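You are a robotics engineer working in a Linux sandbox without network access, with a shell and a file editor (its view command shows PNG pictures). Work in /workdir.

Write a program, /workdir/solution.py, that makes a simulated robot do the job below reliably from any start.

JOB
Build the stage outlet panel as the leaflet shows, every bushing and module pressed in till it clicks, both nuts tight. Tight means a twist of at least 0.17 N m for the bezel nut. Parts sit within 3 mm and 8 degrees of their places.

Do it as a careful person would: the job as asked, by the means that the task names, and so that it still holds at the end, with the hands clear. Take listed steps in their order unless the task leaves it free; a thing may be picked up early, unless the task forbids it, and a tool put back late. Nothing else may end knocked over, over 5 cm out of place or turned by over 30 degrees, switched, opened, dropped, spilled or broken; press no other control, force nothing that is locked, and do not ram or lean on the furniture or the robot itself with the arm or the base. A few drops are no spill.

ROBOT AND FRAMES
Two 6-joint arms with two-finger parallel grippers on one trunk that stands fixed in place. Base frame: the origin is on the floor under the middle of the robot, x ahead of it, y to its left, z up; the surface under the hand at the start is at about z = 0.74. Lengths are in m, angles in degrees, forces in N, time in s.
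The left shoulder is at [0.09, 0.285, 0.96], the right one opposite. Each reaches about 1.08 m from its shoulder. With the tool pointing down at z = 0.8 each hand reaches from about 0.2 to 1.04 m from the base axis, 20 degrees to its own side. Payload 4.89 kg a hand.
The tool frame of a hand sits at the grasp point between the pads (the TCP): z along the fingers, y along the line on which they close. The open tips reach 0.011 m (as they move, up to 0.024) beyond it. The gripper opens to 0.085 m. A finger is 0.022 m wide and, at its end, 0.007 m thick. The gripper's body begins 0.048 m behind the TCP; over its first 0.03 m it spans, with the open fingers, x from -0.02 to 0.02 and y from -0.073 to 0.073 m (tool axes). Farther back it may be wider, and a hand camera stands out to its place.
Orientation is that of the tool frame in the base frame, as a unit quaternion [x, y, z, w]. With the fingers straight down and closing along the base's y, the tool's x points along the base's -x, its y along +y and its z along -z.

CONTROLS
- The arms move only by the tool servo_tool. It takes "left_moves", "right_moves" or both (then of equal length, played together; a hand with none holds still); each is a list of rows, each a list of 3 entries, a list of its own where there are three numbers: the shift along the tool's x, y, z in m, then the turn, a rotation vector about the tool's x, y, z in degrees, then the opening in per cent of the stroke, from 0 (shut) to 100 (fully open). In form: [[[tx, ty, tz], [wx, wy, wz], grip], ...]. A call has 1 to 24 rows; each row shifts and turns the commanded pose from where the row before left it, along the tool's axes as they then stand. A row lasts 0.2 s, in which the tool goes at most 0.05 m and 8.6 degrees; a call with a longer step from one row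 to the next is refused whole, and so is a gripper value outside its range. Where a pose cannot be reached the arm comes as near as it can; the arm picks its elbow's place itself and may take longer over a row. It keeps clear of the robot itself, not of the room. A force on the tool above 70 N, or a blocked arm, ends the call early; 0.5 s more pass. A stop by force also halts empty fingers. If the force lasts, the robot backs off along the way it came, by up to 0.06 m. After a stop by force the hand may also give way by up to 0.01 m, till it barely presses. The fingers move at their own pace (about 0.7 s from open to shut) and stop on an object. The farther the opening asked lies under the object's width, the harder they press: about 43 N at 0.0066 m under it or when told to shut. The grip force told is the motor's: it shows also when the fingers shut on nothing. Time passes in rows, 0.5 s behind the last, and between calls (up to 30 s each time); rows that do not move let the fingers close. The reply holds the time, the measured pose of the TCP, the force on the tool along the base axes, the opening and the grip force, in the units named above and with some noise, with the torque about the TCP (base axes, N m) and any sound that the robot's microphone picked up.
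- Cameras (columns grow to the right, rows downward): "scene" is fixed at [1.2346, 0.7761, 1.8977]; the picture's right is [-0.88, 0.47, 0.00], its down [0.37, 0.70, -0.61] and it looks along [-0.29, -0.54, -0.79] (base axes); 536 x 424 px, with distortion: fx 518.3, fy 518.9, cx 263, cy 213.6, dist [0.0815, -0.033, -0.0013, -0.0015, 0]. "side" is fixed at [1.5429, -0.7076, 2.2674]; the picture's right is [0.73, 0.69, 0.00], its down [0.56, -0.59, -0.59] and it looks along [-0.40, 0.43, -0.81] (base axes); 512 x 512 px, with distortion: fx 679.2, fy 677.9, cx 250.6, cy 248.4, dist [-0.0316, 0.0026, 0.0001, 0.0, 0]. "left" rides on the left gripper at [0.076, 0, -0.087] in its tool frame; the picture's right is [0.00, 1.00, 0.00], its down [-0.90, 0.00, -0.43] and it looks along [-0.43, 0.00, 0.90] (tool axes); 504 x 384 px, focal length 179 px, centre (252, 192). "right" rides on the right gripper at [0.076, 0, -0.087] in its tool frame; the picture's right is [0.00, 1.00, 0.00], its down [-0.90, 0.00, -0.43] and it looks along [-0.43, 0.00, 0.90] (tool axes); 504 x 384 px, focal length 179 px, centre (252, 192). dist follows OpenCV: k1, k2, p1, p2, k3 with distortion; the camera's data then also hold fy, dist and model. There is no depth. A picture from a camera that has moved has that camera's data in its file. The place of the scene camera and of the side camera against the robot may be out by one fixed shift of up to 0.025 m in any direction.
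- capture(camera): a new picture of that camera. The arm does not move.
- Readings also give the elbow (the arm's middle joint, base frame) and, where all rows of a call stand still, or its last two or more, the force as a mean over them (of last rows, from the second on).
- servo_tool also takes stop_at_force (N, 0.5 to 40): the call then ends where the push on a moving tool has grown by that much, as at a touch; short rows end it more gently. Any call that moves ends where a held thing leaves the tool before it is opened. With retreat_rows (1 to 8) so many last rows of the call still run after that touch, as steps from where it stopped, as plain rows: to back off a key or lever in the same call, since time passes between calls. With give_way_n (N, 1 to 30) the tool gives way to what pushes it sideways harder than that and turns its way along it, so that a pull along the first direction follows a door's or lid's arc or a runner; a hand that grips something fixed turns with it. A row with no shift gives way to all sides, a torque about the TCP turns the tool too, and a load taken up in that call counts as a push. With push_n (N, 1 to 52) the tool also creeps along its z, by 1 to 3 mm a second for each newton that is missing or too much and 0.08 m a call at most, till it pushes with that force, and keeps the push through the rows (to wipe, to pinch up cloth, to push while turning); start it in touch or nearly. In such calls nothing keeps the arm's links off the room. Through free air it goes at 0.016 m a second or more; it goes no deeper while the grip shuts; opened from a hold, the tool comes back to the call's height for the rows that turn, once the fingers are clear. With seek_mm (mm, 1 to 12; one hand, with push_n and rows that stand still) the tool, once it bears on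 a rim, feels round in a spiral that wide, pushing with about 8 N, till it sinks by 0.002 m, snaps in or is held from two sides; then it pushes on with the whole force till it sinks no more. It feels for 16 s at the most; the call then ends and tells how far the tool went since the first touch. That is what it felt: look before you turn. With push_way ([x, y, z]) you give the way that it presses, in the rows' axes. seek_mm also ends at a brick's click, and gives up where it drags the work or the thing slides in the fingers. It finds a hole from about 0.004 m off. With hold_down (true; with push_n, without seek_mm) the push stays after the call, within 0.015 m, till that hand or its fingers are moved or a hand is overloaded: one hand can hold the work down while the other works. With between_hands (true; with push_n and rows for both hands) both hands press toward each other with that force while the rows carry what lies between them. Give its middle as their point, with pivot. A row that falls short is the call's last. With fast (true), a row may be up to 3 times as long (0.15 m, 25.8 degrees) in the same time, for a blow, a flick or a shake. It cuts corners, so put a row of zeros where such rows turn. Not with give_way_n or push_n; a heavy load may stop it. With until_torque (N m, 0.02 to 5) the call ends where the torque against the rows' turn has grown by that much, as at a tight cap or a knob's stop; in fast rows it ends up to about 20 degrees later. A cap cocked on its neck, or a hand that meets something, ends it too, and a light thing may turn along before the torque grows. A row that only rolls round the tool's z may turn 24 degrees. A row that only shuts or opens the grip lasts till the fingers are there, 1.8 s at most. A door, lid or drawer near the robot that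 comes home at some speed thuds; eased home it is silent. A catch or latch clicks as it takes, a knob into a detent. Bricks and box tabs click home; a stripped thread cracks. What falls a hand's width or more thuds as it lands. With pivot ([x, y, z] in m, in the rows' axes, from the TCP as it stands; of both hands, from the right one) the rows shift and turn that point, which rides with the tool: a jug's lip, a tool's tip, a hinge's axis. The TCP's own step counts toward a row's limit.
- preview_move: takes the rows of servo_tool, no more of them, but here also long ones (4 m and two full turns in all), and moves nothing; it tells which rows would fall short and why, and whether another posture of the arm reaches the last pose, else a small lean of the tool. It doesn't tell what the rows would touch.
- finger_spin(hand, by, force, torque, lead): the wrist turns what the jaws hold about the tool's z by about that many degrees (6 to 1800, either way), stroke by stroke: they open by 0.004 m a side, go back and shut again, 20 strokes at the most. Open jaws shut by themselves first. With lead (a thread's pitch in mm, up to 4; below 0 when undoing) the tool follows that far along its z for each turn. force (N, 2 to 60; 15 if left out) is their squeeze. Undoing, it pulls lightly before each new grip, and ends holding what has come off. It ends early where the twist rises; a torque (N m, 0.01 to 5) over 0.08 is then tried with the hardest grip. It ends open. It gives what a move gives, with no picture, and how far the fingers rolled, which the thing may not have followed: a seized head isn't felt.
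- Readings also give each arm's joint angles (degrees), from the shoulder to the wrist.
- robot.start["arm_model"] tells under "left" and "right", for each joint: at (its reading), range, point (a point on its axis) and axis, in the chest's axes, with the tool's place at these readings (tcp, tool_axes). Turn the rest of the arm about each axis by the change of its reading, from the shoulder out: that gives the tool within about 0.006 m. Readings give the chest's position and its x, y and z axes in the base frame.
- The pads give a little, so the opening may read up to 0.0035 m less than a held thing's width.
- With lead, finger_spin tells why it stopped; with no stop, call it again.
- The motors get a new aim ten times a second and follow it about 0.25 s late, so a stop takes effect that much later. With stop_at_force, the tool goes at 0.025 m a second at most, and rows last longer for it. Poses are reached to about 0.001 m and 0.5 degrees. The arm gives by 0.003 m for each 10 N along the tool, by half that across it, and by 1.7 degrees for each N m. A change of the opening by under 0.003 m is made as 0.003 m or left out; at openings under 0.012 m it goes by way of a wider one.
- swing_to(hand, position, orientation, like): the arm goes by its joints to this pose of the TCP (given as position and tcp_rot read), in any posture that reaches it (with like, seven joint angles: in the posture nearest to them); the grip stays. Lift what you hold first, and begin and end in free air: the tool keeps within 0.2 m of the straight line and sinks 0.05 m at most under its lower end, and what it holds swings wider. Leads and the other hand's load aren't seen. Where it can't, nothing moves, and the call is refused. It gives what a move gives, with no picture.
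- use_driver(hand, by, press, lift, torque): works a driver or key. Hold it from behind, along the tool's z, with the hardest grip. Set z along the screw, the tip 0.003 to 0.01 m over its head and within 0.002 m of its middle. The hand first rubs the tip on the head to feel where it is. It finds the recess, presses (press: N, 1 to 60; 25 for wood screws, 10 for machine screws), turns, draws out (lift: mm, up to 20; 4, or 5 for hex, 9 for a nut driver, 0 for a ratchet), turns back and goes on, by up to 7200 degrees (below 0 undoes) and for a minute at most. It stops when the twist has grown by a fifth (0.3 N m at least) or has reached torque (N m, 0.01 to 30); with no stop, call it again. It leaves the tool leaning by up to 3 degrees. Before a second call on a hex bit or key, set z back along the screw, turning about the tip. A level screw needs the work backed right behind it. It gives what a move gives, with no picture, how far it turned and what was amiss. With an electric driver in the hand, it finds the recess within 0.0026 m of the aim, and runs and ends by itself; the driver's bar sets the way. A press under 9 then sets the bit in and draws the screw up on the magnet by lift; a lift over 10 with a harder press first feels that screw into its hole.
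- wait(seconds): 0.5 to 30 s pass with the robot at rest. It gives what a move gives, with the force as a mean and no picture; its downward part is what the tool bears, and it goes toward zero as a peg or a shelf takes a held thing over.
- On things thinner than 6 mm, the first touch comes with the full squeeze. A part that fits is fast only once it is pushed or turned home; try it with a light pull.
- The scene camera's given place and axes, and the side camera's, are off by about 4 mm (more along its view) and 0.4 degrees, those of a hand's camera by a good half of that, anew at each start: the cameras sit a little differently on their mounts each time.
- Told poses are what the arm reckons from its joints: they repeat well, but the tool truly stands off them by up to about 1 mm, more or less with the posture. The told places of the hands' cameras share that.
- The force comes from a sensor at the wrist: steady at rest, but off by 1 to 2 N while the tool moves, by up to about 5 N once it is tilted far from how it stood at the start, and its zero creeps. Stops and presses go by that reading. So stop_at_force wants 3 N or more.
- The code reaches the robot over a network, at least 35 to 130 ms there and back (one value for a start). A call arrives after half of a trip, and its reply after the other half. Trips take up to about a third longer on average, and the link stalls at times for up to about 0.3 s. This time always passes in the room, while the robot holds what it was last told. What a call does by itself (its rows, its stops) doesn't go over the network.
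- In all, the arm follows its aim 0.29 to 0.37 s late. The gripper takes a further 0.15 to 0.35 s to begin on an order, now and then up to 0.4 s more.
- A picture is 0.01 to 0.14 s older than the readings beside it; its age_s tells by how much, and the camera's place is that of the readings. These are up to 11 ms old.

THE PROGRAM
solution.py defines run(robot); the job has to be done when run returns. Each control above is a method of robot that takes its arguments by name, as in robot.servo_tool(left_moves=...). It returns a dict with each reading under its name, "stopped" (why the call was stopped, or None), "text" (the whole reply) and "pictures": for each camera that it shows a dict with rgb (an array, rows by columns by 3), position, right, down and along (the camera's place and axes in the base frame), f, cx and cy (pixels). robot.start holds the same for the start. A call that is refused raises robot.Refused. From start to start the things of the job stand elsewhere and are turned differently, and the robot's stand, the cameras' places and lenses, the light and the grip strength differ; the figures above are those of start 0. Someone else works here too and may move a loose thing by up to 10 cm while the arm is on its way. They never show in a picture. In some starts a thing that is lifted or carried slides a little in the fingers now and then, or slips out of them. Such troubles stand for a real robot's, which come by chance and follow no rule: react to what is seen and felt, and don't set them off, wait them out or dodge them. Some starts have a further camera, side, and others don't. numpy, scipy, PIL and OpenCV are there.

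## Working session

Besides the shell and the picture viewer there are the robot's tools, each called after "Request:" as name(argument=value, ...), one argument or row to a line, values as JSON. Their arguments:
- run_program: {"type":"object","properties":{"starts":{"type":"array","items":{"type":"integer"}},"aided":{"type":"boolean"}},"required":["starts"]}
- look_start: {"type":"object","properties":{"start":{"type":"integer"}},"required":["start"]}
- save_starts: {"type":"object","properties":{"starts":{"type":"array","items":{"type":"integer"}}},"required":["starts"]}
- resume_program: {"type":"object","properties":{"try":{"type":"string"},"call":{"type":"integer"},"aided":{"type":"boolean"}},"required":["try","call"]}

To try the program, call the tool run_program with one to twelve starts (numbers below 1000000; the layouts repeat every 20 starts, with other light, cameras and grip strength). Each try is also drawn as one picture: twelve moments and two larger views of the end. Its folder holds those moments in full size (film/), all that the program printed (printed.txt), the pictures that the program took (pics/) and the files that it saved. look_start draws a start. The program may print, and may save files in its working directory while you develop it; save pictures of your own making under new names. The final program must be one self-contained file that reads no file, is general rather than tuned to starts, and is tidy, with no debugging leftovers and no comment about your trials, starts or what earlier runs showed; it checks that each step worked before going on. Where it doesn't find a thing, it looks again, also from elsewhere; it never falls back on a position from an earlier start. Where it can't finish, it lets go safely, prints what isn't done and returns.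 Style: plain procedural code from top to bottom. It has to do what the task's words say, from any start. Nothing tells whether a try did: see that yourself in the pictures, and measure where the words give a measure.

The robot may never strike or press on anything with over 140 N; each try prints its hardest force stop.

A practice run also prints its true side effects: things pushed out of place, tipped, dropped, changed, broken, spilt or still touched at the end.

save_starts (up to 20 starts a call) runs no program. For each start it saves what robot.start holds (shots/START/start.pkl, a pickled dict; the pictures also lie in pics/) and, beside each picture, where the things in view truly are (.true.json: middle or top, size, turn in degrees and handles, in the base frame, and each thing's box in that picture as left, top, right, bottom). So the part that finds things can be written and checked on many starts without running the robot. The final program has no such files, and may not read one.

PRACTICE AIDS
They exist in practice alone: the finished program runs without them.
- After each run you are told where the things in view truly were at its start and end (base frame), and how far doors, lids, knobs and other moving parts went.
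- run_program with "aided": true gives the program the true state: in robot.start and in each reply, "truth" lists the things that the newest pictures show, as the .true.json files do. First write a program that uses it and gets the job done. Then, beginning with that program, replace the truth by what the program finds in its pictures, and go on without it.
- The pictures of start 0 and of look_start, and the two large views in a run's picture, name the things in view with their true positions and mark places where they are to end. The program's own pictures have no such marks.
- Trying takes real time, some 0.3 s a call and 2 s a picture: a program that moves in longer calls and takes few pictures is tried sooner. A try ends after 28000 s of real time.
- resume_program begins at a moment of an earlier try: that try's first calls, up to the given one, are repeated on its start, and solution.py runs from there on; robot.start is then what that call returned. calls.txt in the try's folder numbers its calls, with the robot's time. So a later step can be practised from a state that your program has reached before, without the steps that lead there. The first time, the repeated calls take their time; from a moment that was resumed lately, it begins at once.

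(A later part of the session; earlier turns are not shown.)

```bash
cd /workdir && cat src/50_finding.py
```

```text
# ------------------------------------------------------------------ finding things

CELL = 2.0


def ramp(value, nil, full):
    return np.clip((value - nil) / (full - nil), 0, 1)


def colours(view):
    """How much each pixel looks like each colour, judged against the green table top."""
    if "colours" in view:
        return view["colours"]
    rows, columns = view["rgb"].shape[:2]
    pixels = np.mgrid[1.5:rows:4, 1.5:columns:4][::-1].transpose(1, 2, 0)
    rays = np.dstack([(pixels - view["centre"]) / view["f"], np.ones(pixels.shape[:2])]).reshape(-1, 3)
    covered = np.any([hidden(model, pose, apply(view["pose"], 400 * rays), view["pose"][:3, 3], 3.0)
                      for model, pose in view["covers"]], axis=0)
    free = cv2.resize(np.float32(~covered).reshape(pixels.shape[:2]), (columns, rows))
    logs = np.log(cv2.GaussianBlur(view["rgb"].astype(np.float32), (0, 0), 0.7) + 12)
    green, warm, light = logs @ np.float32([-0.5, 1, -0.5]), logs @ np.float32([1, 0, -1]), logs.mean(2)
    if view["hand"] not in state["table colour"]:
        table = (free > 0.9) & (green > np.percentile(green[free > 0.9], 60))
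        state["table colour"][view["hand"]] = np.median(green[table]), np.median(warm[table])
    green, warm = green - state["table colour"][view["hand"]][0], warm - state["table colour"][view["hand"]][1]
    table = free * ramp(green, -0.06, -0.03) * ramp(abs(warm), 0.15, 0.08) * ramp(light, 4.0, 4.4) + 1e-4
    light = light - cv2.blur(cv2.blur(light * table, (81, 81)), (81, 81)) / cv2.blur(cv2.blur(table, (81, 81)), (81, 81))
    thing = np.maximum(ramp(green, -0.035, -0.085), ramp(light, -0.7, -1.0))
    grey = thing * ramp(abs(warm - 0.03), 0.4, 0.2)
    hue = green / np.maximum(warm, 0.1)
    view["colours"] = {
        "free": free, "any": thing, "grey": grey, "pale": grey * ramp(light, -0.5, -0.2), "dark": grey * ramp(light, -0.05, -0.4),
        "blue": ramp(warm, -0.15, -0.4), "orange": ramp(warm, 0.5, 0.8) * ramp(abs(hue + 0.15), 0.18, 0.1),
        "red": ramp(warm, 0.2, 0.5) * ramp(hue, -0.25, -0.35), "brass": ramp(warm, 0.2, 0.45) * ramp(hue, -0.05, 0.03)}
    return view["colours"]


def plan_view(views, colour, xs, ys, z):
    """How much the views agree on the colour at each place of a level. Where none shows it, anything may be."""
    points = np.dstack([*np.meshgrid(xs, ys, indexing="ij"), np.full((len(xs), len(ys)), z)])
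    total, weights = 1e-15 * (colour == "any"), 1e-15
    for view in views:
        pixels, way = np.float32(project(view, points)), view["pose"][:3, 3] - points
        weight = cv2.remap(colours(view)["free"], pixels, None, cv2.INTER_LINEAR) * (way[..., 2] / (way ** 2).sum(2)) ** 3
        total = total + weight * cv2.remap(colours(view)[colour], pixels, None, cv2.INTER_LINEAR)
        weights = weights + weight
    return np.float32(total / weights)


def stencil(model, z, size):
    """Weights that count for a colour just within a level cut through the model, and against it just outside."""
    steps = np.arange(-size, size + 1) * CELL
    points = np.dstack([*np.meshgrid(steps, steps, indexing="ij"), np.full((len(steps),) * 2, z)])
    gap, whole = [distance(m, np.eye(4), points.reshape(-1, 3)).reshape(points.shape[:2]) for m in (
        [p[:3] + (z - 50, z + 50) + p[5:] for p in model if p[3] < z < p[4] and p[7] in roles]
        for roles in (("solid", "plain", "hole"), ("solid", "plain")))]
    inside, outside = ramp(gap, 0.5, -1.5), ramp(gap, 0.5, 3) * ramp(gap, 10, 6)
    holes, outside = outside * (whole < 0), outside * (whole >= 0)
    outside += holes * min(8, outside.sum() / (holes.sum() + 1e-9))
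    border = inside * ramp(gap, -10, -6)
    return np.float32((inside / inside.sum() + border / border.sum()) / 2 - outside / outside.sum())


def candidates(views, kind, middle, reach, count):
    """The likeliest places of a kind of thing within reach of the middle, as (score, pose)."""
    model, colour, levels, yaws = LOOKS[kind]
    size = int((max(np.hypot(p[1], p[2]) for p in model) / 2 + 10) / CELL)
    xs, ys = [m + CELL * np.arange(-int(r / CELL) - size, int(r / CELL) + size + 1) for m, r in zip(middle, reach)]
    plan = np.min([plan_view(views, colour, xs, ys, middle[2] + z) for z in levels], axis=0)
    weights = stencil(model, np.mean(levels), size)
    scores = np.array([cv2.filter2D(plan, -1, cv2.warpAffine(weights, cv2.getRotationMatrix2D(
        (size, size), float(yaw), 1), weights.shape))[size:-size, size:-size] for yaw in yaws])
    best, xs, ys, found = scores.max(0), xs[size:-size], ys[size:-size], []
    for _ in range(count):
        i, j = np.unravel_index(np.argmax(best), best.shape)
        found.append((best[i, j], frame((xs[i], ys[j], middle[2]), yaws[scores[:, i, j].argmax()])))
        best[np.hypot(xs[:, None] - xs[i], ys - ys[j]) < 22] = -1
    return found


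def silhouette(view, model, pose):
    """The pixels that a thing takes up."""
    mask = np.zeros(view["rgb"].shape[:2], np.uint8)
    for prism in model:
        ring = corners(prism)
        ends = np.float32(project(view, apply(pose, [np.c_[ring, np.full(len(ring), z)] for z in prism[3:5]])))
        if prism[7] == "hole":
            ends = cv2.intersectConvexConvex(ends[0], ends[1])[1]
        if prism[7] != "mark" and ends is not None:
            hull = cv2.convexHull(np.int32(16 * np.clip(ends.reshape(-1, 2), -20000, 20000)))
            cv2.fillConvexPoly(mask, hull, int(prism[7] != "hole"), shift=4)
    return mask


def singled_out(view, thing):
    """The view, without the known things that could be taken for this one."""
    colour, free = LOOKS[thing["kind"]][1], colours(view)["free"].copy()
    for other in state["things"]:
        shade = LOOKS[other["kind"]][1] if other["kind"] in LOOKS else "any"
        if other is not thing and (shade in (colour, "any") or {shade, colour} in ({"grey", "dark"}, {"grey", "pale"})):
            if colour == "brass" or other["kind"] != "rack":
                free[cv2.dilate(silhouette(view, MODELS[other["kind"]], other["pose"]), np.ones((3, 3))) > 0] = 0
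    return {**view, "told apart": free, "colours": {"free": colours(view)["free"], colour: free * colours(view)[colour]}}


def likeness(views, kind, pose):
    """How much more of its colour singled-out views show within a thing's outline than just outside it."""
    sums = np.zeros(4)
    for view in views:
        mask = silhouette(view, MODELS[kind], pose)
        if LOOKS[kind][1] in ("orange", "blue"):
            head, stem = silhouette(view, MODELS[kind][:1], pose), silhouette(view, MODELS[kind][1:], pose)
            mask = head if apply(inv(pose), view["pose"][:3, 3])[2] > MODELS[kind][0][3] else np.uint8(head > stem)
        x, y, width, height = cv2.boundingRect(mask)
        part = np.s_[max(0, y - 4):y + height + 4, max(0, x - 4):x + width + 4]
        inside, colour, clear = mask[part] > 0, view["colours"][LOOKS[kind][1]][part], view["told apart"][part]
        outside = cv2.dilate(mask[part], np.ones((9, 9))) > mask[part]
        sums += colour[inside].sum(), (0.1 + 0.9 * clear[inside]).sum(), colour[outside].sum(), clear[outside].sum()
    return sums[0] / (sums[1] + 1) - sums[2] / (sums[3] + 1)


def climb(views, kind, pose, freedoms, steps):
    """Shifts and turns a pose for as long as that makes it more like the pictures. Gives (likeness, pose)."""
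    best, lever = likeness(views, kind, pose), max(MODELS[kind][0][1:3]) / 2
    for step in steps:
        for change in np.tile(np.diag([1, 1, 1] + [45 / lever] * 3)[:freedoms], (2, 1)):
            for sign in BOTH:
                for _ in range(6):
                    pivot = frame(middle_of(MODELS[kind], pose))
                    moved = pivot @ twist(sign * step * change) @ inv(pivot) @ pose
                    score = likeness(views, kind, moved)
                    if score <= best:
                        break
                    best, pose = score, moved
    return best, pose


def edge_maps(view, colour):
    """For twelve directions, how near each pixel is to a crisp edge that faces that way; last, the colour."""
    logs = np.log(cv2.GaussianBlur(view["rgb"].astype(np.float32), (0, 0), 0.8) + 30)
    slopes = cv2.Scharr(logs, -1, 1, 0) / 32 + 1j * cv2.Scharr(logs, -1, 0, 1) / 32
    slope = np.sqrt((slopes ** 2).mean(2))
    crests = cv2.Canny(np.int16(3000 * slope.real), np.int16(3000 * slope.imag), 30, 30, L2gradient=True) > 0
    strength, cone, maps = crests * ramp(abs(slope), 0.005, 0.05), -norm(np.mgrid[-3:4, -3:4], axis=0) / 4, []
    for angle in range(0, 180, 15):
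        facing = ramp(abs(wrap(np.angle(slope, deg=True) - angle, 180)), 30, 12)
        near = grey_dilation(np.float32(strength * facing), structure=cone)
        maps.append(near - cv2.blur(near, (25, 25)) / 2)
    return 0.3 + colours(view)["free"] * (np.array(maps + [colours(view)[colour]]) - 0.3)


def small_guesses(views, thing, middle, reach, roll_step):
    """The poses of a small thing, over all ways of lying near the middle, whose edges the views bear out best."""
    kind, model, steps = thing["kind"], MODELS[thing["kind"]], np.arange(-reach, reach + 1, 1.5)
    places = np.array(list(product(steps, steps, range(-6, 30, 3)))) + [*middle[:2], 0]
    places[:, 2] += skyline(0, thing)[cells_of(places)]
    middle, windows, found = np.r_[middle[:2], np.median(places[:, 2])], [], []
    for view in views:
        maps = np.pad(view["edges"], ((0, 0), (60, 60), (60, 60)))
        pixels = np.clip(np.rint(project(view, places)).astype(int), 0, np.array(view["rgb"].shape[1::-1]) - 1)
        slid = np.lib.stride_tricks.sliding_window_view(maps, np.ptp(pixels, axis=0)[::-1] + 1, axis=(1, 2))
        windows.append(({**view, "covers": []}, slid, pixels.min(0) + 60, tuple((pixels - pixels.min(0)).T[::-1])))
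    for tilt, roll in product(sorted({0, 20, 38, 58, 106, 124, 142, 160, *TUMBLES[kind]}), range(0, SAME_SHAPE[kind][1], roll_step)):
        count = 24 if model[0][0] == "block" and not roll else 1 + int(24 * np.sin(np.radians(tilt)))
        for yaw in np.arange(count) * 360 / count:
            turn, scores = turned(yaw) @ twist([0, 0, 0, 0, tilt, 0]) @ turned(roll), 0
            pose = frame(middle - middle_of(model, turn)) @ turn
            for view, slid, corner, pixels in windows:
                points, tangents = visible_edges(view, [p for p in model if p[7] != "mark"], pose, step=3.0)
                if len(points):
                    spots, normals = edge_normals(view, pose, points, tangents)
                    angles = np.rint(np.degrees(np.arctan2(normals[:, 1], normals[:, 0])) / 15).astype(int) % 12
                    for weight, layers, at in ((1, angles, spots), (0.3, 12, project(view, apply(pose, core(model))))):
                        at = np.clip(np.rint(at - project(view, middle)).astype(int), -60, 60) + corner
                        scores = scores + weight * slid[layers, at[:, 1], at[:, 0]].mean(0)[pixels]
            found.append((np.max(scores), frame(places[np.argmax(scores)] - middle) @ pose))
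    return [pose for _, pose in sorted(found, key=lambda option: -option[0])]


def large_guesses(views, kind, seed):
    """The poses of a strip, plate or bezel near a rough one whose outlines the views bear out best."""
    model, found = MODELS[kind], []
    for roll, pitch in product((0, -30, 30, -60, 60, 90) if kind == "strip" else (0, -20, 20), (0, -15, 15, -35, 35)):
        turn = turned(yaw_of(seed)) @ twist([0, 0, 0, 0, pitch, 0]) @ twist([0, 0, 0, roll, 0, 0])
        found.append(climb(views, kind, frame(middle_of(model, seed) - middle_of(model, turn)) @ turn, 3, [3]))
    poses = [pose for _, pose in sorted(found, key=lambda option: -option[0])[:6]]
    return poses + [climb(views, kind, pose, 6, [3, 1.5])[1] for pose in poses]


def perches(thing, middle, reach):
    """The poses near the middle in which a plate or the bezel would come to rest on what stands there."""
    model, steps, poses = MODELS[thing["kind"]], np.arange(-reach, reach + 1, 4), []
    under = np.array(list(product(*[np.linspace(1 - side / 2, side / 2 - 1, int(side / 7)) for side in model[0][1:3]], [model[0][3]])))
    under = under[distance(model, np.eye(4), under) <= 0] - under.mean(0)
    slid = np.lib.stride_tricks.sliding_window_view(np.float32(skyline(2, thing) - 2), (len(steps),) * 2)
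    tilts = [twist([0, 0, 0, 0, pitch, 0]) @ twist([0, 0, 0, roll, 0, 0]) for pitch in range(-42, 43, 6) for roll in range(-60, 61, 10)]
    for yaw in range(0, 180, 3):
        turns, levels = turned(yaw) @ np.array(tilts), []
        for turn in turns:
            points = apply(turn, under) + [*middle[:2] - reach, 0]
            levels.append((slid[cells_of(points)] - np.float32(points[:, 2, None, None])).max(0))
        which, i, j = np.nonzero(np.array(levels) < np.min(levels, axis=0) + 1.5)
        laid = turns[which]
        laid[:, :3, 3] = np.c_[middle[0] + steps[i], middle[1] + steps[j], np.array(levels)[which, i, j]]
        poses.append(laid @ frame((0, 0, -model[0][3])))
    return np.concatenate(poses)


def perched_guesses(views, thing, middle):
    """The resting poses of a plate or the bezel whose upper edges the views bear out best."""
    rings = [(*outline(prism, (prism[1] + prism[2]) / 10), prism[4]) for prism in MODELS[thing["kind"]] if prism[7] != "plain"]
    ends = np.concatenate([[np.c_[ring + step * along, np.tile([z, 1], (len(ring), 1))] for step in (0, 1)]
                           for ring, along, z in rings], axis=1)

    def scores(poses):
        points, total = np.tensordot(ends, poses[:, :3], (2, 2)), 0
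        for view in views:
            spots, beside = project(view, points)
            angles = np.rint(np.angle((beside - spots) @ [1j, -1], deg=True) / 15).astype(int) % 12
            at = np.rint(np.clip(spots, 0, np.array(view["rgb"].shape[1::-1]) - 1)).astype(int)
            total = total + view["edges"][angles, at[..., 1], at[..., 0]].mean(0)
        return total

    poses = perches(thing, middle, 72)
    poses = poses[np.argsort(np.concatenate([-scores(part) for part in np.array_split(poses, 300)]))[:300]]
    for step in np.geomspace(5, 0.7, 24):
        options = poses[:, None] @ np.array([twist(step * change) for change in np.vstack([np.eye(7, 6), -np.eye(6)])])
        poses = options[np.arange(len(poses)), scores(options.reshape(-1, 4, 4)).reshape(len(poses), -1).argmax(1)]
    found = []
    for pose in poses[np.argsort(-scores(poses))]:
        if all(abs(ends @ (pose - other).T).max() > 4 for other in found):
            found.append(pose)
    return found[:5]


def recognise(views, thing, seed, last):
    """Finds how a thing lies near a rough pose, whichever way it has fallen. Gives (score, pose)."""
    kind, model = thing["kind"], MODELS[thing["kind"]]
    views = [{**view, "edges": edge_maps(view, LOOKS[kind][1])} for view in views]

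    def best_of(guesses):
        found = []
        for pose in guesses:
            for spread in (3, 1):
                pose, share = fit(views, model, pose, [spread] * 3 + [2 * spread] * 3, around(thing))
            gap = room(apply(pose, skin(model, 4.0)), thing, *things("leaflet"))
            rests = abs(gap) < 4 and room(apply(raised(pose, 2), core(model)), thing) > -1
            like = likeness(views, kind, pose)
            coloured = like > 0.15 or LOOKS[kind][1] in ("pale", "grey", "dark")
            found.append((share + like / 3 if rests and coloured else 0.0, pose))
        return max(found, key=lambda option: option[0])

    if kind in TUMBLES:
        seed = small_guesses(views, thing, middle_of(model, seed), 36, 90)[0]
        return best_of(small_guesses(views, thing, middle_of(model, seed), 12, 18)[:8])
    guesses = large_guesses(views, kind, seed)
    if norm(last[:2, 3] - seed[:2, 3]) < 100:
        guesses += [raised(last, -drop) for drop in range(0, 50, 6)]
    if kind != "strip":
        guesses += perched_guesses(views, thing, seed[:2, 3])
    seed = best_of(guesses)[1]
    return best_of([seed] + [seed @ frame(by * axis) for by in (-8, 8, -17, 17) for axis in np.eye(3)[:2]])


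def read_face(view, kind, pose):
    """Turns a module's pose to agree with the marks on its face."""
    sign, marks = MARKS[kind]
    steps = np.arange(-12, 12.1, 0.25)
    grid = np.dstack([*np.meshgrid(steps, steps, indexing="ij"), np.full((len(steps),) * 2, FACE)])
    channel = view["rgb"][..., 2 if kind == "data module" else 0].astype(np.float32)
    face, grid = sample(channel, project(view, apply(pose, grid))), grid[6:-6, 6:-6]
    radius = 7 if kind == "audio module" else 10.5
    within = np.float32(ramp(norm(grid[..., :2], axis=2), radius + 0.5, radius - 0.5))
    turns, scores = np.arange(-180, 180, {"audio module": 1, "power module": 90, "data module": 180}[kind]), []
    for turn in turns:
        points = apply(turned(-turn), grid.reshape(-1, 3))
        drawn = np.max([ramp(prism_distance(mark, points), 0.7, -0.7) for mark in marks], axis=0).reshape(within.shape)
        drawn = (drawn - np.average(drawn, weights=within)) * within
        scores.append(cv2.matchTemplate(face, np.float32(sign * drawn / norm(drawn)), cv2.TM_CCORR).max())
    return pose @ turned(turns[np.argmax(scores)])


def calibrate(hand, views, box):
    """Finds how the camera sits on the hand from views of the box all round. Gives the box's pose."""
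    model, x = MODELS["box"], np.zeros(12)
    for reach in (7, 6, 5, 4, 3, 2, 2, 1.5, 1.5):
        matches = []
        for view in views:
            points, tangents = visible_edges(view, model, box @ twist(x[6:]))
            if len(points) > 8:
                matches.append((view, points) + match_edges(view, box @ twist(x[6:]), points, tangents, reach))

        def misses(step):
            return np.concatenate([((project({**v, "pose": v["told"] @ twist(step[:6])}, apply(box @ twist(step[6:]), p))
                                     - found) * normals).sum(1) for v, p, found, normals, _ in matches])

        x = solve(misses, 0.1 * np.concatenate([m[4] for m in matches]), [3] * 3 + [0.3] * 3 + [9, 9, 9, 0, 0, 5], x, reach / 3)
        state["mount"][hand] = twist(x[:6])
        for view in views:
            view["pose"] = view["told"] @ state["mount"][hand]
    return box @ twist(x[6:])
```

```bash
cd /workdir && cat src/80_handling.py && cat src/00_head.py src/10_models.py && cat dev/x5.py
```

```text
# ------------------------------------------------------------------ handling

def viewpoint(hand, at, thing, opening):
    """A pose like the one given from which the camera looks along the fingers at the thing."""
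    model = MODELS[thing["kind"]]
    middle = apply(inv(at) @ thing["pose"], [0, 0, model[0][4]])
    for shift in (76, 55, 35, 15, 0):
        for back in max(40, max(model[0][1:3]) - 40) + np.arange(0, 100, 15):
            pose = at @ frame(middle - [shift, 0, back])
            if room(apply(pose, hand_skin(opening))) > 10 and strain(hand, pose) + strain(hand, raised(pose, 20)) < np.inf:
                return pose
    return raised(at, 40)


def clear_opening(thing, at, width):
    """An opening that frees a thing and leaves the fingers room."""
    for extra in (16 if has_tumbled(thing["kind"], thing["pose"]) else 10, 7):
        if room(apply(raised(at, 3), hand_skin(width + extra)), thing) > 3:
            return max(13, width + extra)
    return max(13, width + 4.5)


def pick(thing, hand, hold):
    """Takes a thing and lifts it a little. Gives False if it faces another way than planned."""
    kind, (grasp, width) = thing["kind"], hold
    opening = clear_opening(thing, thing["pose"] @ grasp, width)
    travel(hand, viewpoint(hand, thing["pose"] @ grasp, thing, opening), opening)
    views = [look(hand)]
    locate(thing, views)
    watch(views[0])
    if kind in MARKS and not has_tumbled(kind, thing["pose"]):
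        before, thing["pose"] = thing["pose"], read_face(views[0], kind, thing["pose"])
        if abs(yaw_of(inv(before) @ thing["pose"])) > 10:
            return False
    top = apply(thing["pose"], skin(MODELS[kind], 8.0))[:, 2].max()
    height = top - apply(thing["pose"] @ grasp, hand_skin(opening))[:, 2].min() + 6
    travel(hand, raised(thing["pose"] @ grasp, height))
    views.append(look(hand))
    locate(thing, views[1:])
    locate(thing, views)
    watch(views[1])
    at = thing["pose"] @ grasp
    # The fingers come down in the plane of their pads.
    move(hand, frame(height * ([0, 0, 1] - at[2, 1] * at[:3, 1])) @ at, step=10)
    # A flat strip is so low that the fingertips feel for what it lies on.
    flat = lies_flat(kind, thing["pose"])
    if move(hand, raised(at, -7 * flat), step=4, still=1, stop_at_force=8 - 3 * flat) and tool(hand)[2, 3] > at[2, 3] + 2:
        thing["astray"] = True
        raise RuntimeError("the fingers met something beside the " + kind)
    if flat:
        move(hand, raised(tool(hand), 1.2), step=3, still=1)
    move(hand, opening=max(0, width - 9), still=2)
    if abs(opening_of(hand) - width + 1) > 3 or opening_of(hand) < 1.2:
        move(hand, opening=opening, still=2)
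        thing["astray"] = True
        raise RuntimeError("the fingers missed the " + kind)
    state["held"], state["pressed"] = thing, None
    thing.update({"in hand": inv(tool(hand)) @ thing["pose"], "width": width})
    if kind != "strip" or "taken from" not in thing:
        thing["taken from"] = thing["pose"]
    # The fingers have centred it.
    thing["in hand"][1, 3] = inv(grasp)[1, 3]
    move(hand, raised(state["aim"][hand], 10), step=5, still=1)
    settle(hand)
    check_hold(hand, 0.3)
    return True


def hand_over(giver, goal):
    """Passes a strip that is held by its edges to the other hand, which takes it by its faces. Gives the rest of the carry."""
    strip, taker = state["held"], OTHER[giver]
    slant = things("box")[0]["pose"] @ twist([-60, 0, 120, 45 * SIDE[giver], 0, 0])
    offers = [slant @ turned(yaw) @ flip @ inv(strip["in hand"]) for yaw in (0, 180)
              for flip in (np.eye(4), twist([0, 0, MODELS["strip"][0][4], 180, 0, 0]))]
    offer = min(offers, key=lambda pose: strain(giver, pose) if pose[2, 2] < 0 else np.inf)
    strip["in hand"] = inv(offer) @ slant
    travel(giver, offer)
    check_hold(giver, 0)
    pose, options = state["box"][taker] @ inv(state["box"][giver]) @ strip["pose"], []
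    for (grasp, width), x in product(holds("strip", goal), (0, -12, 12, -24, 24)):
        hold = frame((x, 0, 0)) @ grasp, width
        gap = distance(gripper(opening_of(giver) + 10), offer, apply(slant @ hold[0], hand_skin(16))).min()
        cost, end = hold_cost(taker, strip, goal, hold)
        options.append((cost + strain(taker, slant @ hold[0]) + abs(x) / 20 + 20 * ramp(gap, 12, 0), hold, end))
    _, (grasp, width), end = min(options, key=lambda option: option[0])
    move(taker, pose @ frame((0, 0, 70)) @ grasp, opening=16, still=2)
    settle(taker)
    pose = fit([look(taker)], MODELS["strip"], pose, (0.1, 2, 0, 0, 0, 1), axes=pose)[0]
    move(taker, pose @ grasp, step=6, still=1, stop_at_force=10)
    off = grasp @ inv(tool(taker)) @ pose
    move(taker, opening=0, still=2)
    taken = 1.2 < opening_of(taker) < 5 and norm(off[:3, 3]) < 6
    idle = giver if taken else taker
    if taken:
        # The pads bring the strip into their own plane.
        strip["in hand"] = inv(grasp) @ twist([off[0, 3], 0, off[2, 3], 0, np.degrees(off[0, 2]), 0])
        strip["width"], state["active"] = width, taker
    move(idle, opening=opening_of(idle) + 10, still=2)
    stand_back(idle)
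    if not taken:
        raise RuntimeError("the other hand missed the strip")
    return {"hand": taker, "end": end}


def carry_to(hand, pose, **options):
    return move(hand, pose @ inv(state["held"]["in hand"]), still=1, **options)


def release(hand):
    """Opens the fingers and draws them off."""
    thing, state["held"] = state["held"], None
    thing["pose"] = tool(hand) @ thing["in hand"]
    move(hand, opening=clear_opening(thing, tool(hand), thing["width"]), still=2)
    move(hand, raised(state["aim"][hand], 25), step=8, still=1)
    settle(hand)


def set_down(hand, pose):
    """Puts the held thing on the table."""
    thing, state["pressed"] = state["held"], None
    travel(hand, raised(pose, 24 if thing["kind"] == "strip" else 10) @ inv(thing["in hand"]))
    check_hold(hand, 0)
    carry_to(hand, raised(pose, -2), step=2, stop_at_force=5)
    move(hand, tool(hand), step=3)
    release(hand)
    thing["pose"] = pose


def insert(hand, base, place):
    """Puts the held thing into its place on another, feeling round for it, and lets go."""
    thing = state["held"]
    kind, depth, size = thing["kind"], DEPTHS[thing["kind"]], max(MODELS[thing["kind"]][0][1:3])
    if base["kind"] == "box":
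        base["pose"] = state["box"][hand]
    travel(hand, raised(base["pose"] @ place, depth + 10) @ inv(thing["in hand"]))
    state["pressed"] = thing
    pose, share = fit([check_hold(hand)], MODELS[base["kind"]], base["pose"], (1, 1, 0.15, 0, 0, 0.4), around(base))
    if share > 0.55:
        base["pose"] = pose
    goal = base["pose"] @ place

    def height():
        return (tool(hand) @ thing["in hand"])[2, 3] - goal[2, 3]

    for count in range(32):
        reach, bearing = 0.42 * np.sqrt(count), 2.4 * count
        aim = goal @ frame((reach * np.cos(bearing), reach * np.sin(bearing), 0), reach * np.sin(1.7 * count) * 50 / size)
        carry_to(hand, raised(aim, depth + 2), step=5)
        settle(hand)
        carry_to(hand, raised(aim, depth - 4), step=1.5)
        entered = height() < depth - 2.2
        if entered:
            carry_to(hand, raised(aim, -1), step=3, stop_at_force=10)
            if height() > 3 or kind not in TUMBLES:
                check_hold(hand, 0)
            if thing.get("clicked") or height() < 3 and tilt_of(tool(hand) @ thing["in hand"]) < 500 / size:
                if kind in CLICKING:
                    press(hand, thing, 42)
                release(hand)
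                thing["pose"] = frame((*thing["pose"][:2, 3], goal[2, 3]), yaw_of(thing["pose"]))
                return locate(thing, [look(hand)])
        carry_to(hand, raised(aim, depth + 2), step=6)
        if entered or count % 4 == 0:
            check_hold(hand)
    raise RuntimeError("the %s does not go in" % kind)


def press(hand, thing, force):
    """Pushes down bit by bit till a thing clicks, then eases off."""
    level, state["pressed"] = tool(hand)[2, 3], thing
    for _ in range(force // 4):
        if thing.get("clicked") or force_on(hand)[2] > force or tool(hand)[2, 3] < level - 5:
            break
        move(hand, raised(state["aim"][hand], -3), step=4, still=1)
    move(hand, tool(hand), step=5, still=1)


def fingertips_on(thing, top, opening, shift=(0, 0, 0)):
    """The hand and its pose to press on a point of a thing and to shift from there; no hand if there is no room."""
    options = [(99, None, None)]
    for hand, yaw, pitch in product(SIDE, range(0, 360, 30), (0, 10, -10, 20, -20, 30, -30, 45, -45)):
        at = frame(top, yaw) @ tool_pose(0, 0, 0, 0, pitch) @ frame((-11 * np.sign(pitch), 0, -fingertip(opening)))
        cost = strain(hand, at) + strain(hand, raised(at, 50)) + strain(hand, frame(shift) @ at) + abs(pitch) / 5
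        if cost < options[-1][0] and min(room(apply(pose, hand_skin(opening)), thing) for pose in (at, frame(shift) @ at)) > 1:
            options.append((cost, hand, at))
    return options[-1][1:]


def press_home(thing):
    """Presses a thing that sits in its hole with the fingertips."""
    opening = 14 * (thing["kind"] == "bushing")
    hand, at = fingertips_on(thing, apply(thing["pose"], [0, 0, MODELS[thing["kind"]][0][4]]), opening)
    if not hand:
        raise RuntimeError("there is no room to press the " + thing["kind"])
    travel(hand, raised(at, 10), opening)
    move(hand, raised(at, -2), step=2, still=1, stop_at_force=6)
    press(hand, thing, 58)
    move(hand, raised(state["aim"][hand], 25), step=8, still=1)
    if not thing.get("clicked"):
        print("The %s was pressed hard, but no click was heard." % thing["kind"])


def drag(thing):
    """Draws a thing that the fingers cannot get round into the open, with a light press on its top."""
    kind, model = thing["kind"], MODELS[thing["kind"]]
    points, options = apply(thing["pose"], skin(model, 4.0)), []
    top = apply(thing["pose"], [HOLDS[kind][0][0], 0, model[0][4] / 2 + model[0][3] / 4])
    top[2] = skyline(5)[cells_of(top[None])][0] - 5
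    steps = skyline(2, thing) - points[:, 2].min()
    space = np.minimum(4 * distance_transform_edt((steps < 7) & (steps > -20)), 40)
    for bearing, length in product(np.radians(range(0, 360, 30)), (15, 30, 50, 70)):
        shift = length * np.array([np.cos(bearing), np.sin(bearing), 0])
        gap = min(room(points + part * shift + [0, 0, 3], thing) for part in np.linspace(0.2, 1, 9))
        if gap > 0 or length == 15:
            options.append((length / 8 - space[cells_of(points + shift)].mean() + 50 * (gap <= 0), shift))
    thing["astray"] = True
    for _, shift in sorted(options, key=lambda option: option[0])[:6]:
        hand, at = fingertips_on(thing, top + 5 * shift / norm(shift), 0, shift)
        if hand:
            travel(hand, raised(at, 12), 0)
            if move(hand, raised(at, -10), step=3, still=1, stop_at_force=5):
                touch = raised(tool(hand), -1.5)
                move(hand, touch, frame(shift) @ touch, step=6, still=1, stop_at_force=20)
            move(hand, raised(tool(hand), 25), step=8, still=1)
            return
    raise RuntimeError("there is no hold on the " + kind)


def screw(nut, tight):
    """Runs a nut down its stud: till it is tight, or else till just over the bezel. Tells whether it got there."""
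    hand = min(SIDE, key=lambda name: strain(name, tool_pose(*nut["pose"][:3, 3] + [0, 0, 30])))
    seat, done = raised(state["box"][hand] @ nut["place"], -THREAD), False
    for count in range(8):
        gap = np.clip(nut["pose"][2, 3] - seat[2, 3], 0, THREAD)
        at = tool_pose(*seat[:2, 3], seat[2, 3] + gap + HOLDS["nut"][0][2] + fingertip(22))
        if count == 0:
            travel(hand, raised(at, 20), 30)
        move(hand, at, opening=30, step=8, still=1)
        by = 900 if tight else np.clip(360 * (gap - 1) / PITCH, 30, 900)
        reply = note(state["robot"].finger_spin(hand=hand, by=float(by), force=20, torque=TORQUE if tight else 0.08, lead=PITCH))
        state["aim"][hand], state["grip"][hand] = tool(hand), opening_of(hand) / 0.85
        view = look(hand)
        pose, share = max((fit([view], MODELS["nut"], raised(seat, z), (0.2, 0.2, 1, 0, 0, 0)) for z in (0, 2, 4, 6)),
                          key=lambda option: option[1])
        if share < 0.5 and not tight:
            nut["astray"] = True
            raise RuntimeError("the nut is not on its stud")
        nut["pose"] = pose
        done = pose[2, 3] - seat[2, 3] < 1.7 and (not tight or "rose to the torque" in str(reply["stopped"]))
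        if done:
            break
    move(hand, raised(state["aim"][hand], 25), step=8, still=1)
    return done


"""Builds the stage outlet panel: bushings, barrier strips, faceplates, modules, bezel and nuts.

Lengths are in millimetres and angles in degrees. Poses are 4 x 4 matrices in the base frame.
"""
from itertools import product

import cv2
import numpy as np
from numpy.linalg import inv, norm
from scipy.ndimage import distance_transform_edt, grey_closing, grey_dilation
from scipy.spatial.transform import Rotation


# ------------------------------------------------------------------ shapes
# A model is a list of upright prisms, with z = 0 at the thing's foot. A "solid" has edges to look for and a
# "plain" one has none; a "hole" goes through the solids; a "mark" is only an outline.

def block(a, b, z0, z1, x=0.0, y=0.0, role="solid"):
    return "block", a, b, z0, z1, x, y, role


def disc(a, z0, z1, x=0.0, y=0.0, role="solid"):
    return "round", a, a, z0, z1, x, y, role


def faceplate(holes):
    lips = [block(3, 54, 0, 6, x, 0, "plain") for x in (-64, 64)]
    return [block(140, 60, 6, 10), block(7.5, 40, 10, 23)] + lips + holes


BOTH = (-1, 1)
FLOOR, RIM, STUD_TOP, FACE = 16.0, 56.0, 78.5, 33.3
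MODELS = {
    "box": [block(140, 250, 13, FLOOR, role="plain"), block(140, 250, FLOOR, FLOOR, role="mark"),
            block(140, 190, RIM, RIM, role="mark"), block(132.2, 182.2, RIM, RIM, role="mark")]
    + [disc(21.5, 13, FLOOR, 0, y, "hole") for y in (-62, 0, 62)]
    + [block(4, 190, FLOOR, RIM, 68 * s, 0, "plain") for s in BOTH]
    + [block(140, 4, FLOOR, RIM, 0, 93 * s, "plain") for s in BOTH]
    + [block(6, 3, FLOOR, 48, 63 * s, 31 * t + 3.65 * u) for s in BOTH for t in BOTH for u in BOTH]
    + [disc(13, FLOOR, 59, 0, 110 * s, "plain") for s in BOTH] + [disc(5.7, 59, STUD_TOP, 0, 110 * s) for s in BOTH]
    + [block(30, 288, 0, 13, 50 * s, 0, "plain") for s in BOTH],
    "bushing": [disc(30, 8, 18), disc(20, 0, 8), disc(14.3, 0, 18, role="hole")],
    "strip": [block(129.5, 3, 0, 39.5)],
    "power plate": faceplate([block(32, 32, 6, 10, 36 * s, 0, "hole") for s in BOTH]),
    "audio plate": faceplate([disc(20.1, 6, 10, 36 * s, 14.5 * t, "hole") for s in BOTH for t in BOTH]),
    "data plate": faceplate([block(22, 18, 6, 10, 36 * s, 0, "hole") for s in BOTH]),
    "power module": [block(37.6, 37.6, 22.8, 32.5), block(30.5, 30.5, 2.5, 22.8), block(26, 26, 0, 2.5, role="plain"),
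                     block(9.1, 2.5, FACE, FACE, -4.2, -5.75, "mark"), block(7.2, 2.5, FACE, FACE, -4.2, 5.75, "mark"),
                     disc(5.6, FACE, FACE, 7, 0, "mark")],
    "audio module": [disc(24.3, 22, 32.5), disc(18.2, 2.3, 22), disc(14, 0, 2.3, role="plain"),
                     disc(18.7, FACE, FACE, role="mark")],
    "data module": [block(26.8, 22.7, 22.8, 32.5), block(20.6, 16.6, 2.5, 22.8), block(16, 12, 0, 2.5, role="plain"),
                    block(9, 12.3, FACE, FACE, -1.3, 0, "mark")],
    "bezel": [block(156.5, 250, 0, 10), block(120.4, 178.3, 0, 10, role="hole")]
    + [disc(7.4, 0, 10, 0, 110 * s, "hole") for s in BOTH],
    "nut": [disc(22.2, 6, 15), disc(12, 0, 6, role="plain"), disc(5.7, 0, 15, role="hole")],
    "leaflet": [block(305, 420, -8, 0, -152.5)],
    "rack": [block(90, 110, 0, 5)] + [block(90, 4.5, 5, 19, 0, 20 * s + 4.8 * t) for s in BOTH for t in BOTH],
}
COUNTS = {"bezel": 1, "strip": 2, "power plate": 1, "audio plate": 1, "data plate": 1, "power module": 2,
          "data module": 2, "nut": 2, "bushing": 3, "audio module": 4}

# How things look from above: the shape, the colour, two heights within it and the yaws to try.
HALF_TURN = np.arange(-90, 90, 4)
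LOOKS = {
    "leaflet": ([block(200, 420, 0, 6)], "any", (2, 4), np.arange(-30, 31, 2)),
    "box": (MODELS["box"], "pale", (15,), np.arange(-45, 46, 3)),
    "bezel": (MODELS["bezel"], "grey", (2, 10), np.arange(-90, 90, 2)),
    "strip": (MODELS["strip"], "red", (25, 42), np.arange(-90, 90, 3)),
    "power plate": (MODELS["power plate"], "pale", (7, 10), HALF_TURN),
    "data plate": (MODELS["data plate"], "grey", (7, 10), HALF_TURN),
    "audio plate": (MODELS["audio plate"], "dark", (7, 10), HALF_TURN),
    "power module": (MODELS["power module"], "orange", (24, 32), np.arange(-45, 45, 6)),
    "data module": (MODELS["data module"], "blue", (24, 32), np.arange(-90, 90, 10)),
    "bushing": ([disc(30, 8, 18)], "dark", (9, 18), [0]),
    "audio module": (MODELS["audio module"], "grey", (24, 32), [0]),
    "nut": ([disc(22, 5, 14)], "brass", (6, 14), [0]),
}
# The marks that tell which way a module faces, and whether they are lighter or darker than the face.
MARKS = {
    "power module": (-1, MODELS["power module"][3:]),
    "data module": (-1, [block(6, 12.3, 0, 40, 0.5), block(3, 5, 0, 40, 4.5)]),
    "audio module": (1, [disc(2.7, 0, 40, x, y) for x, y in ((-1.5, -3.8), (-1.5, 3.8), (3.8, 0))]),
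}
# Where the fingers may take an upright thing: x, y, the pads' lowest z, the tool's yaw and the width there.
PLATE_HOLDS = ([(0, 0, 11.5, yaw, 7.5 if yaw % 180 else 40) for yaw in range(0, 360, 90)]
               + [(x, 0, 2, yaw, 60) for x in (-55, 55) for yaw in (0, 180)])
HOLDS = {
    "bushing": [(0, 0, 9.3, 0, 30)],
    "strip": [(0, 0, 22, yaw, 3) for yaw in (0, 180)],
    "power plate": PLATE_HOLDS, "audio plate": PLATE_HOLDS, "data plate": PLATE_HOLDS,
    "power module": [(0, 0, 23.3, yaw, 38) for yaw in range(0, 360, 90)],
    "audio module": [(0, 0, 23.3, yaw, 25) for yaw in range(0, 360, 15)],
    "data module": [(0, 0, 23.3, yaw, 27 if yaw % 180 else 23) for yaw in range(0, 360, 90)],
    "bezel": [(x, 0, 1.5, yaw, 18) for x in (-69, 69) for yaw in (90, 270)],
    "nut": [(0, 0, 4.5, 0, 22)],
}
# The turns that leave a thing as it was, and those that leave its shape as it was.
ALIKE = {"bushing": range(0, 360, 15), "nut": range(0, 360, 6), "strip": (0, 180)}
SAME_SHAPE = {"bushing": range(0, 360, 10), "nut": range(0, 360, 10), "audio module": range(0, 360, 10),
              "power module": range(0, 360, 90), "data module": (0, 180)}
# The tilts at which a small thing can come to rest after a fall; the first is on its side.
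TUMBLES = {"bushing": (90, 58, 180), "nut": (90, 47, 180), "power module": (81, 180), "audio module": (82, 180),
           "data module": (82, 180)}
# How far a thing goes into its place from the first touch.
DEPTHS = {"bushing": 8, "strip": 40, "power plate": 6, "audio plate": 6, "data plate": 6, "power module": 22,
          "audio module": 22, "data module": 22, "bezel": 19, "nut": 3.5}
CLICKING = ("bushing", "power module", "audio module", "data module")
# A nut's way down its stud, the thread's pitch and the torque in N m to tighten it with.
THREAD, PITCH, TORQUE = 6.0, 1.0, 0.26


_KINDS=globals().get('_KINDS') or list(COUNTS)
_m2=move; _dropped=set()
def move(hand,*poses,**k):
    fr=_sys._getframe(1); t=state['held']
    if t and fr.f_code.co_name=='carry_to' and fr.f_back.f_code.co_name=='insert' and t['kind'] in _KINDS and _D['step'] not in _dropped:
        rng=np.random.default_rng(int(abs(state['box']['left'][0,3])*1e6)%99991+_D['n'])
        if rng.random()<0.4 or 'stop_at_force' in k:
            _dropped.add(_D['step']); _move(hand,opening=t['width']+6,still=2)
            _p('DROP',t['kind'],_ps(tool(hand)@t['in hand'])); lose()
    o=_move(hand,*poses,**k); _line(fr.f_code.co_name,hand); return o
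_pp=persist; _print=lambda *a:None
def persist(step,*a):
    if step is not mount: return _pp(step,*a)
    try: ok=_pp(step,*a)
    except KeyboardInterrupt:
        if _D['step']>_LAST: raise
        ok=False
    except Exception:
        _p(_tb.format_exc().replace('Traceback','TRACE')); ok=False
    if not ok:
        _p('FAILED',a[0])
        try: free_hand()
        except RuntimeError: pass
        ts=[t for t in loose() if t['kind']==a[0] and 'in hand' in t]
        for t in ts[:1]: t['placed']=True; t['astray']=False
        if 'plate' in a[0] or a[0] in ('bezel','nut'): raise KeyboardInterrupt
    return True
_s3=search
def search(thing):
    n=len(_D.get('recog',[])); _D['recog0']=n; return _s3(thing)
_r3=recognise
def recognise(*a):
    if len(_D.get('recog',[]))-_D['recog0']>13: raise KeyboardInterrupt
    return _r3(*a)
_MAXSEARCH=6
```

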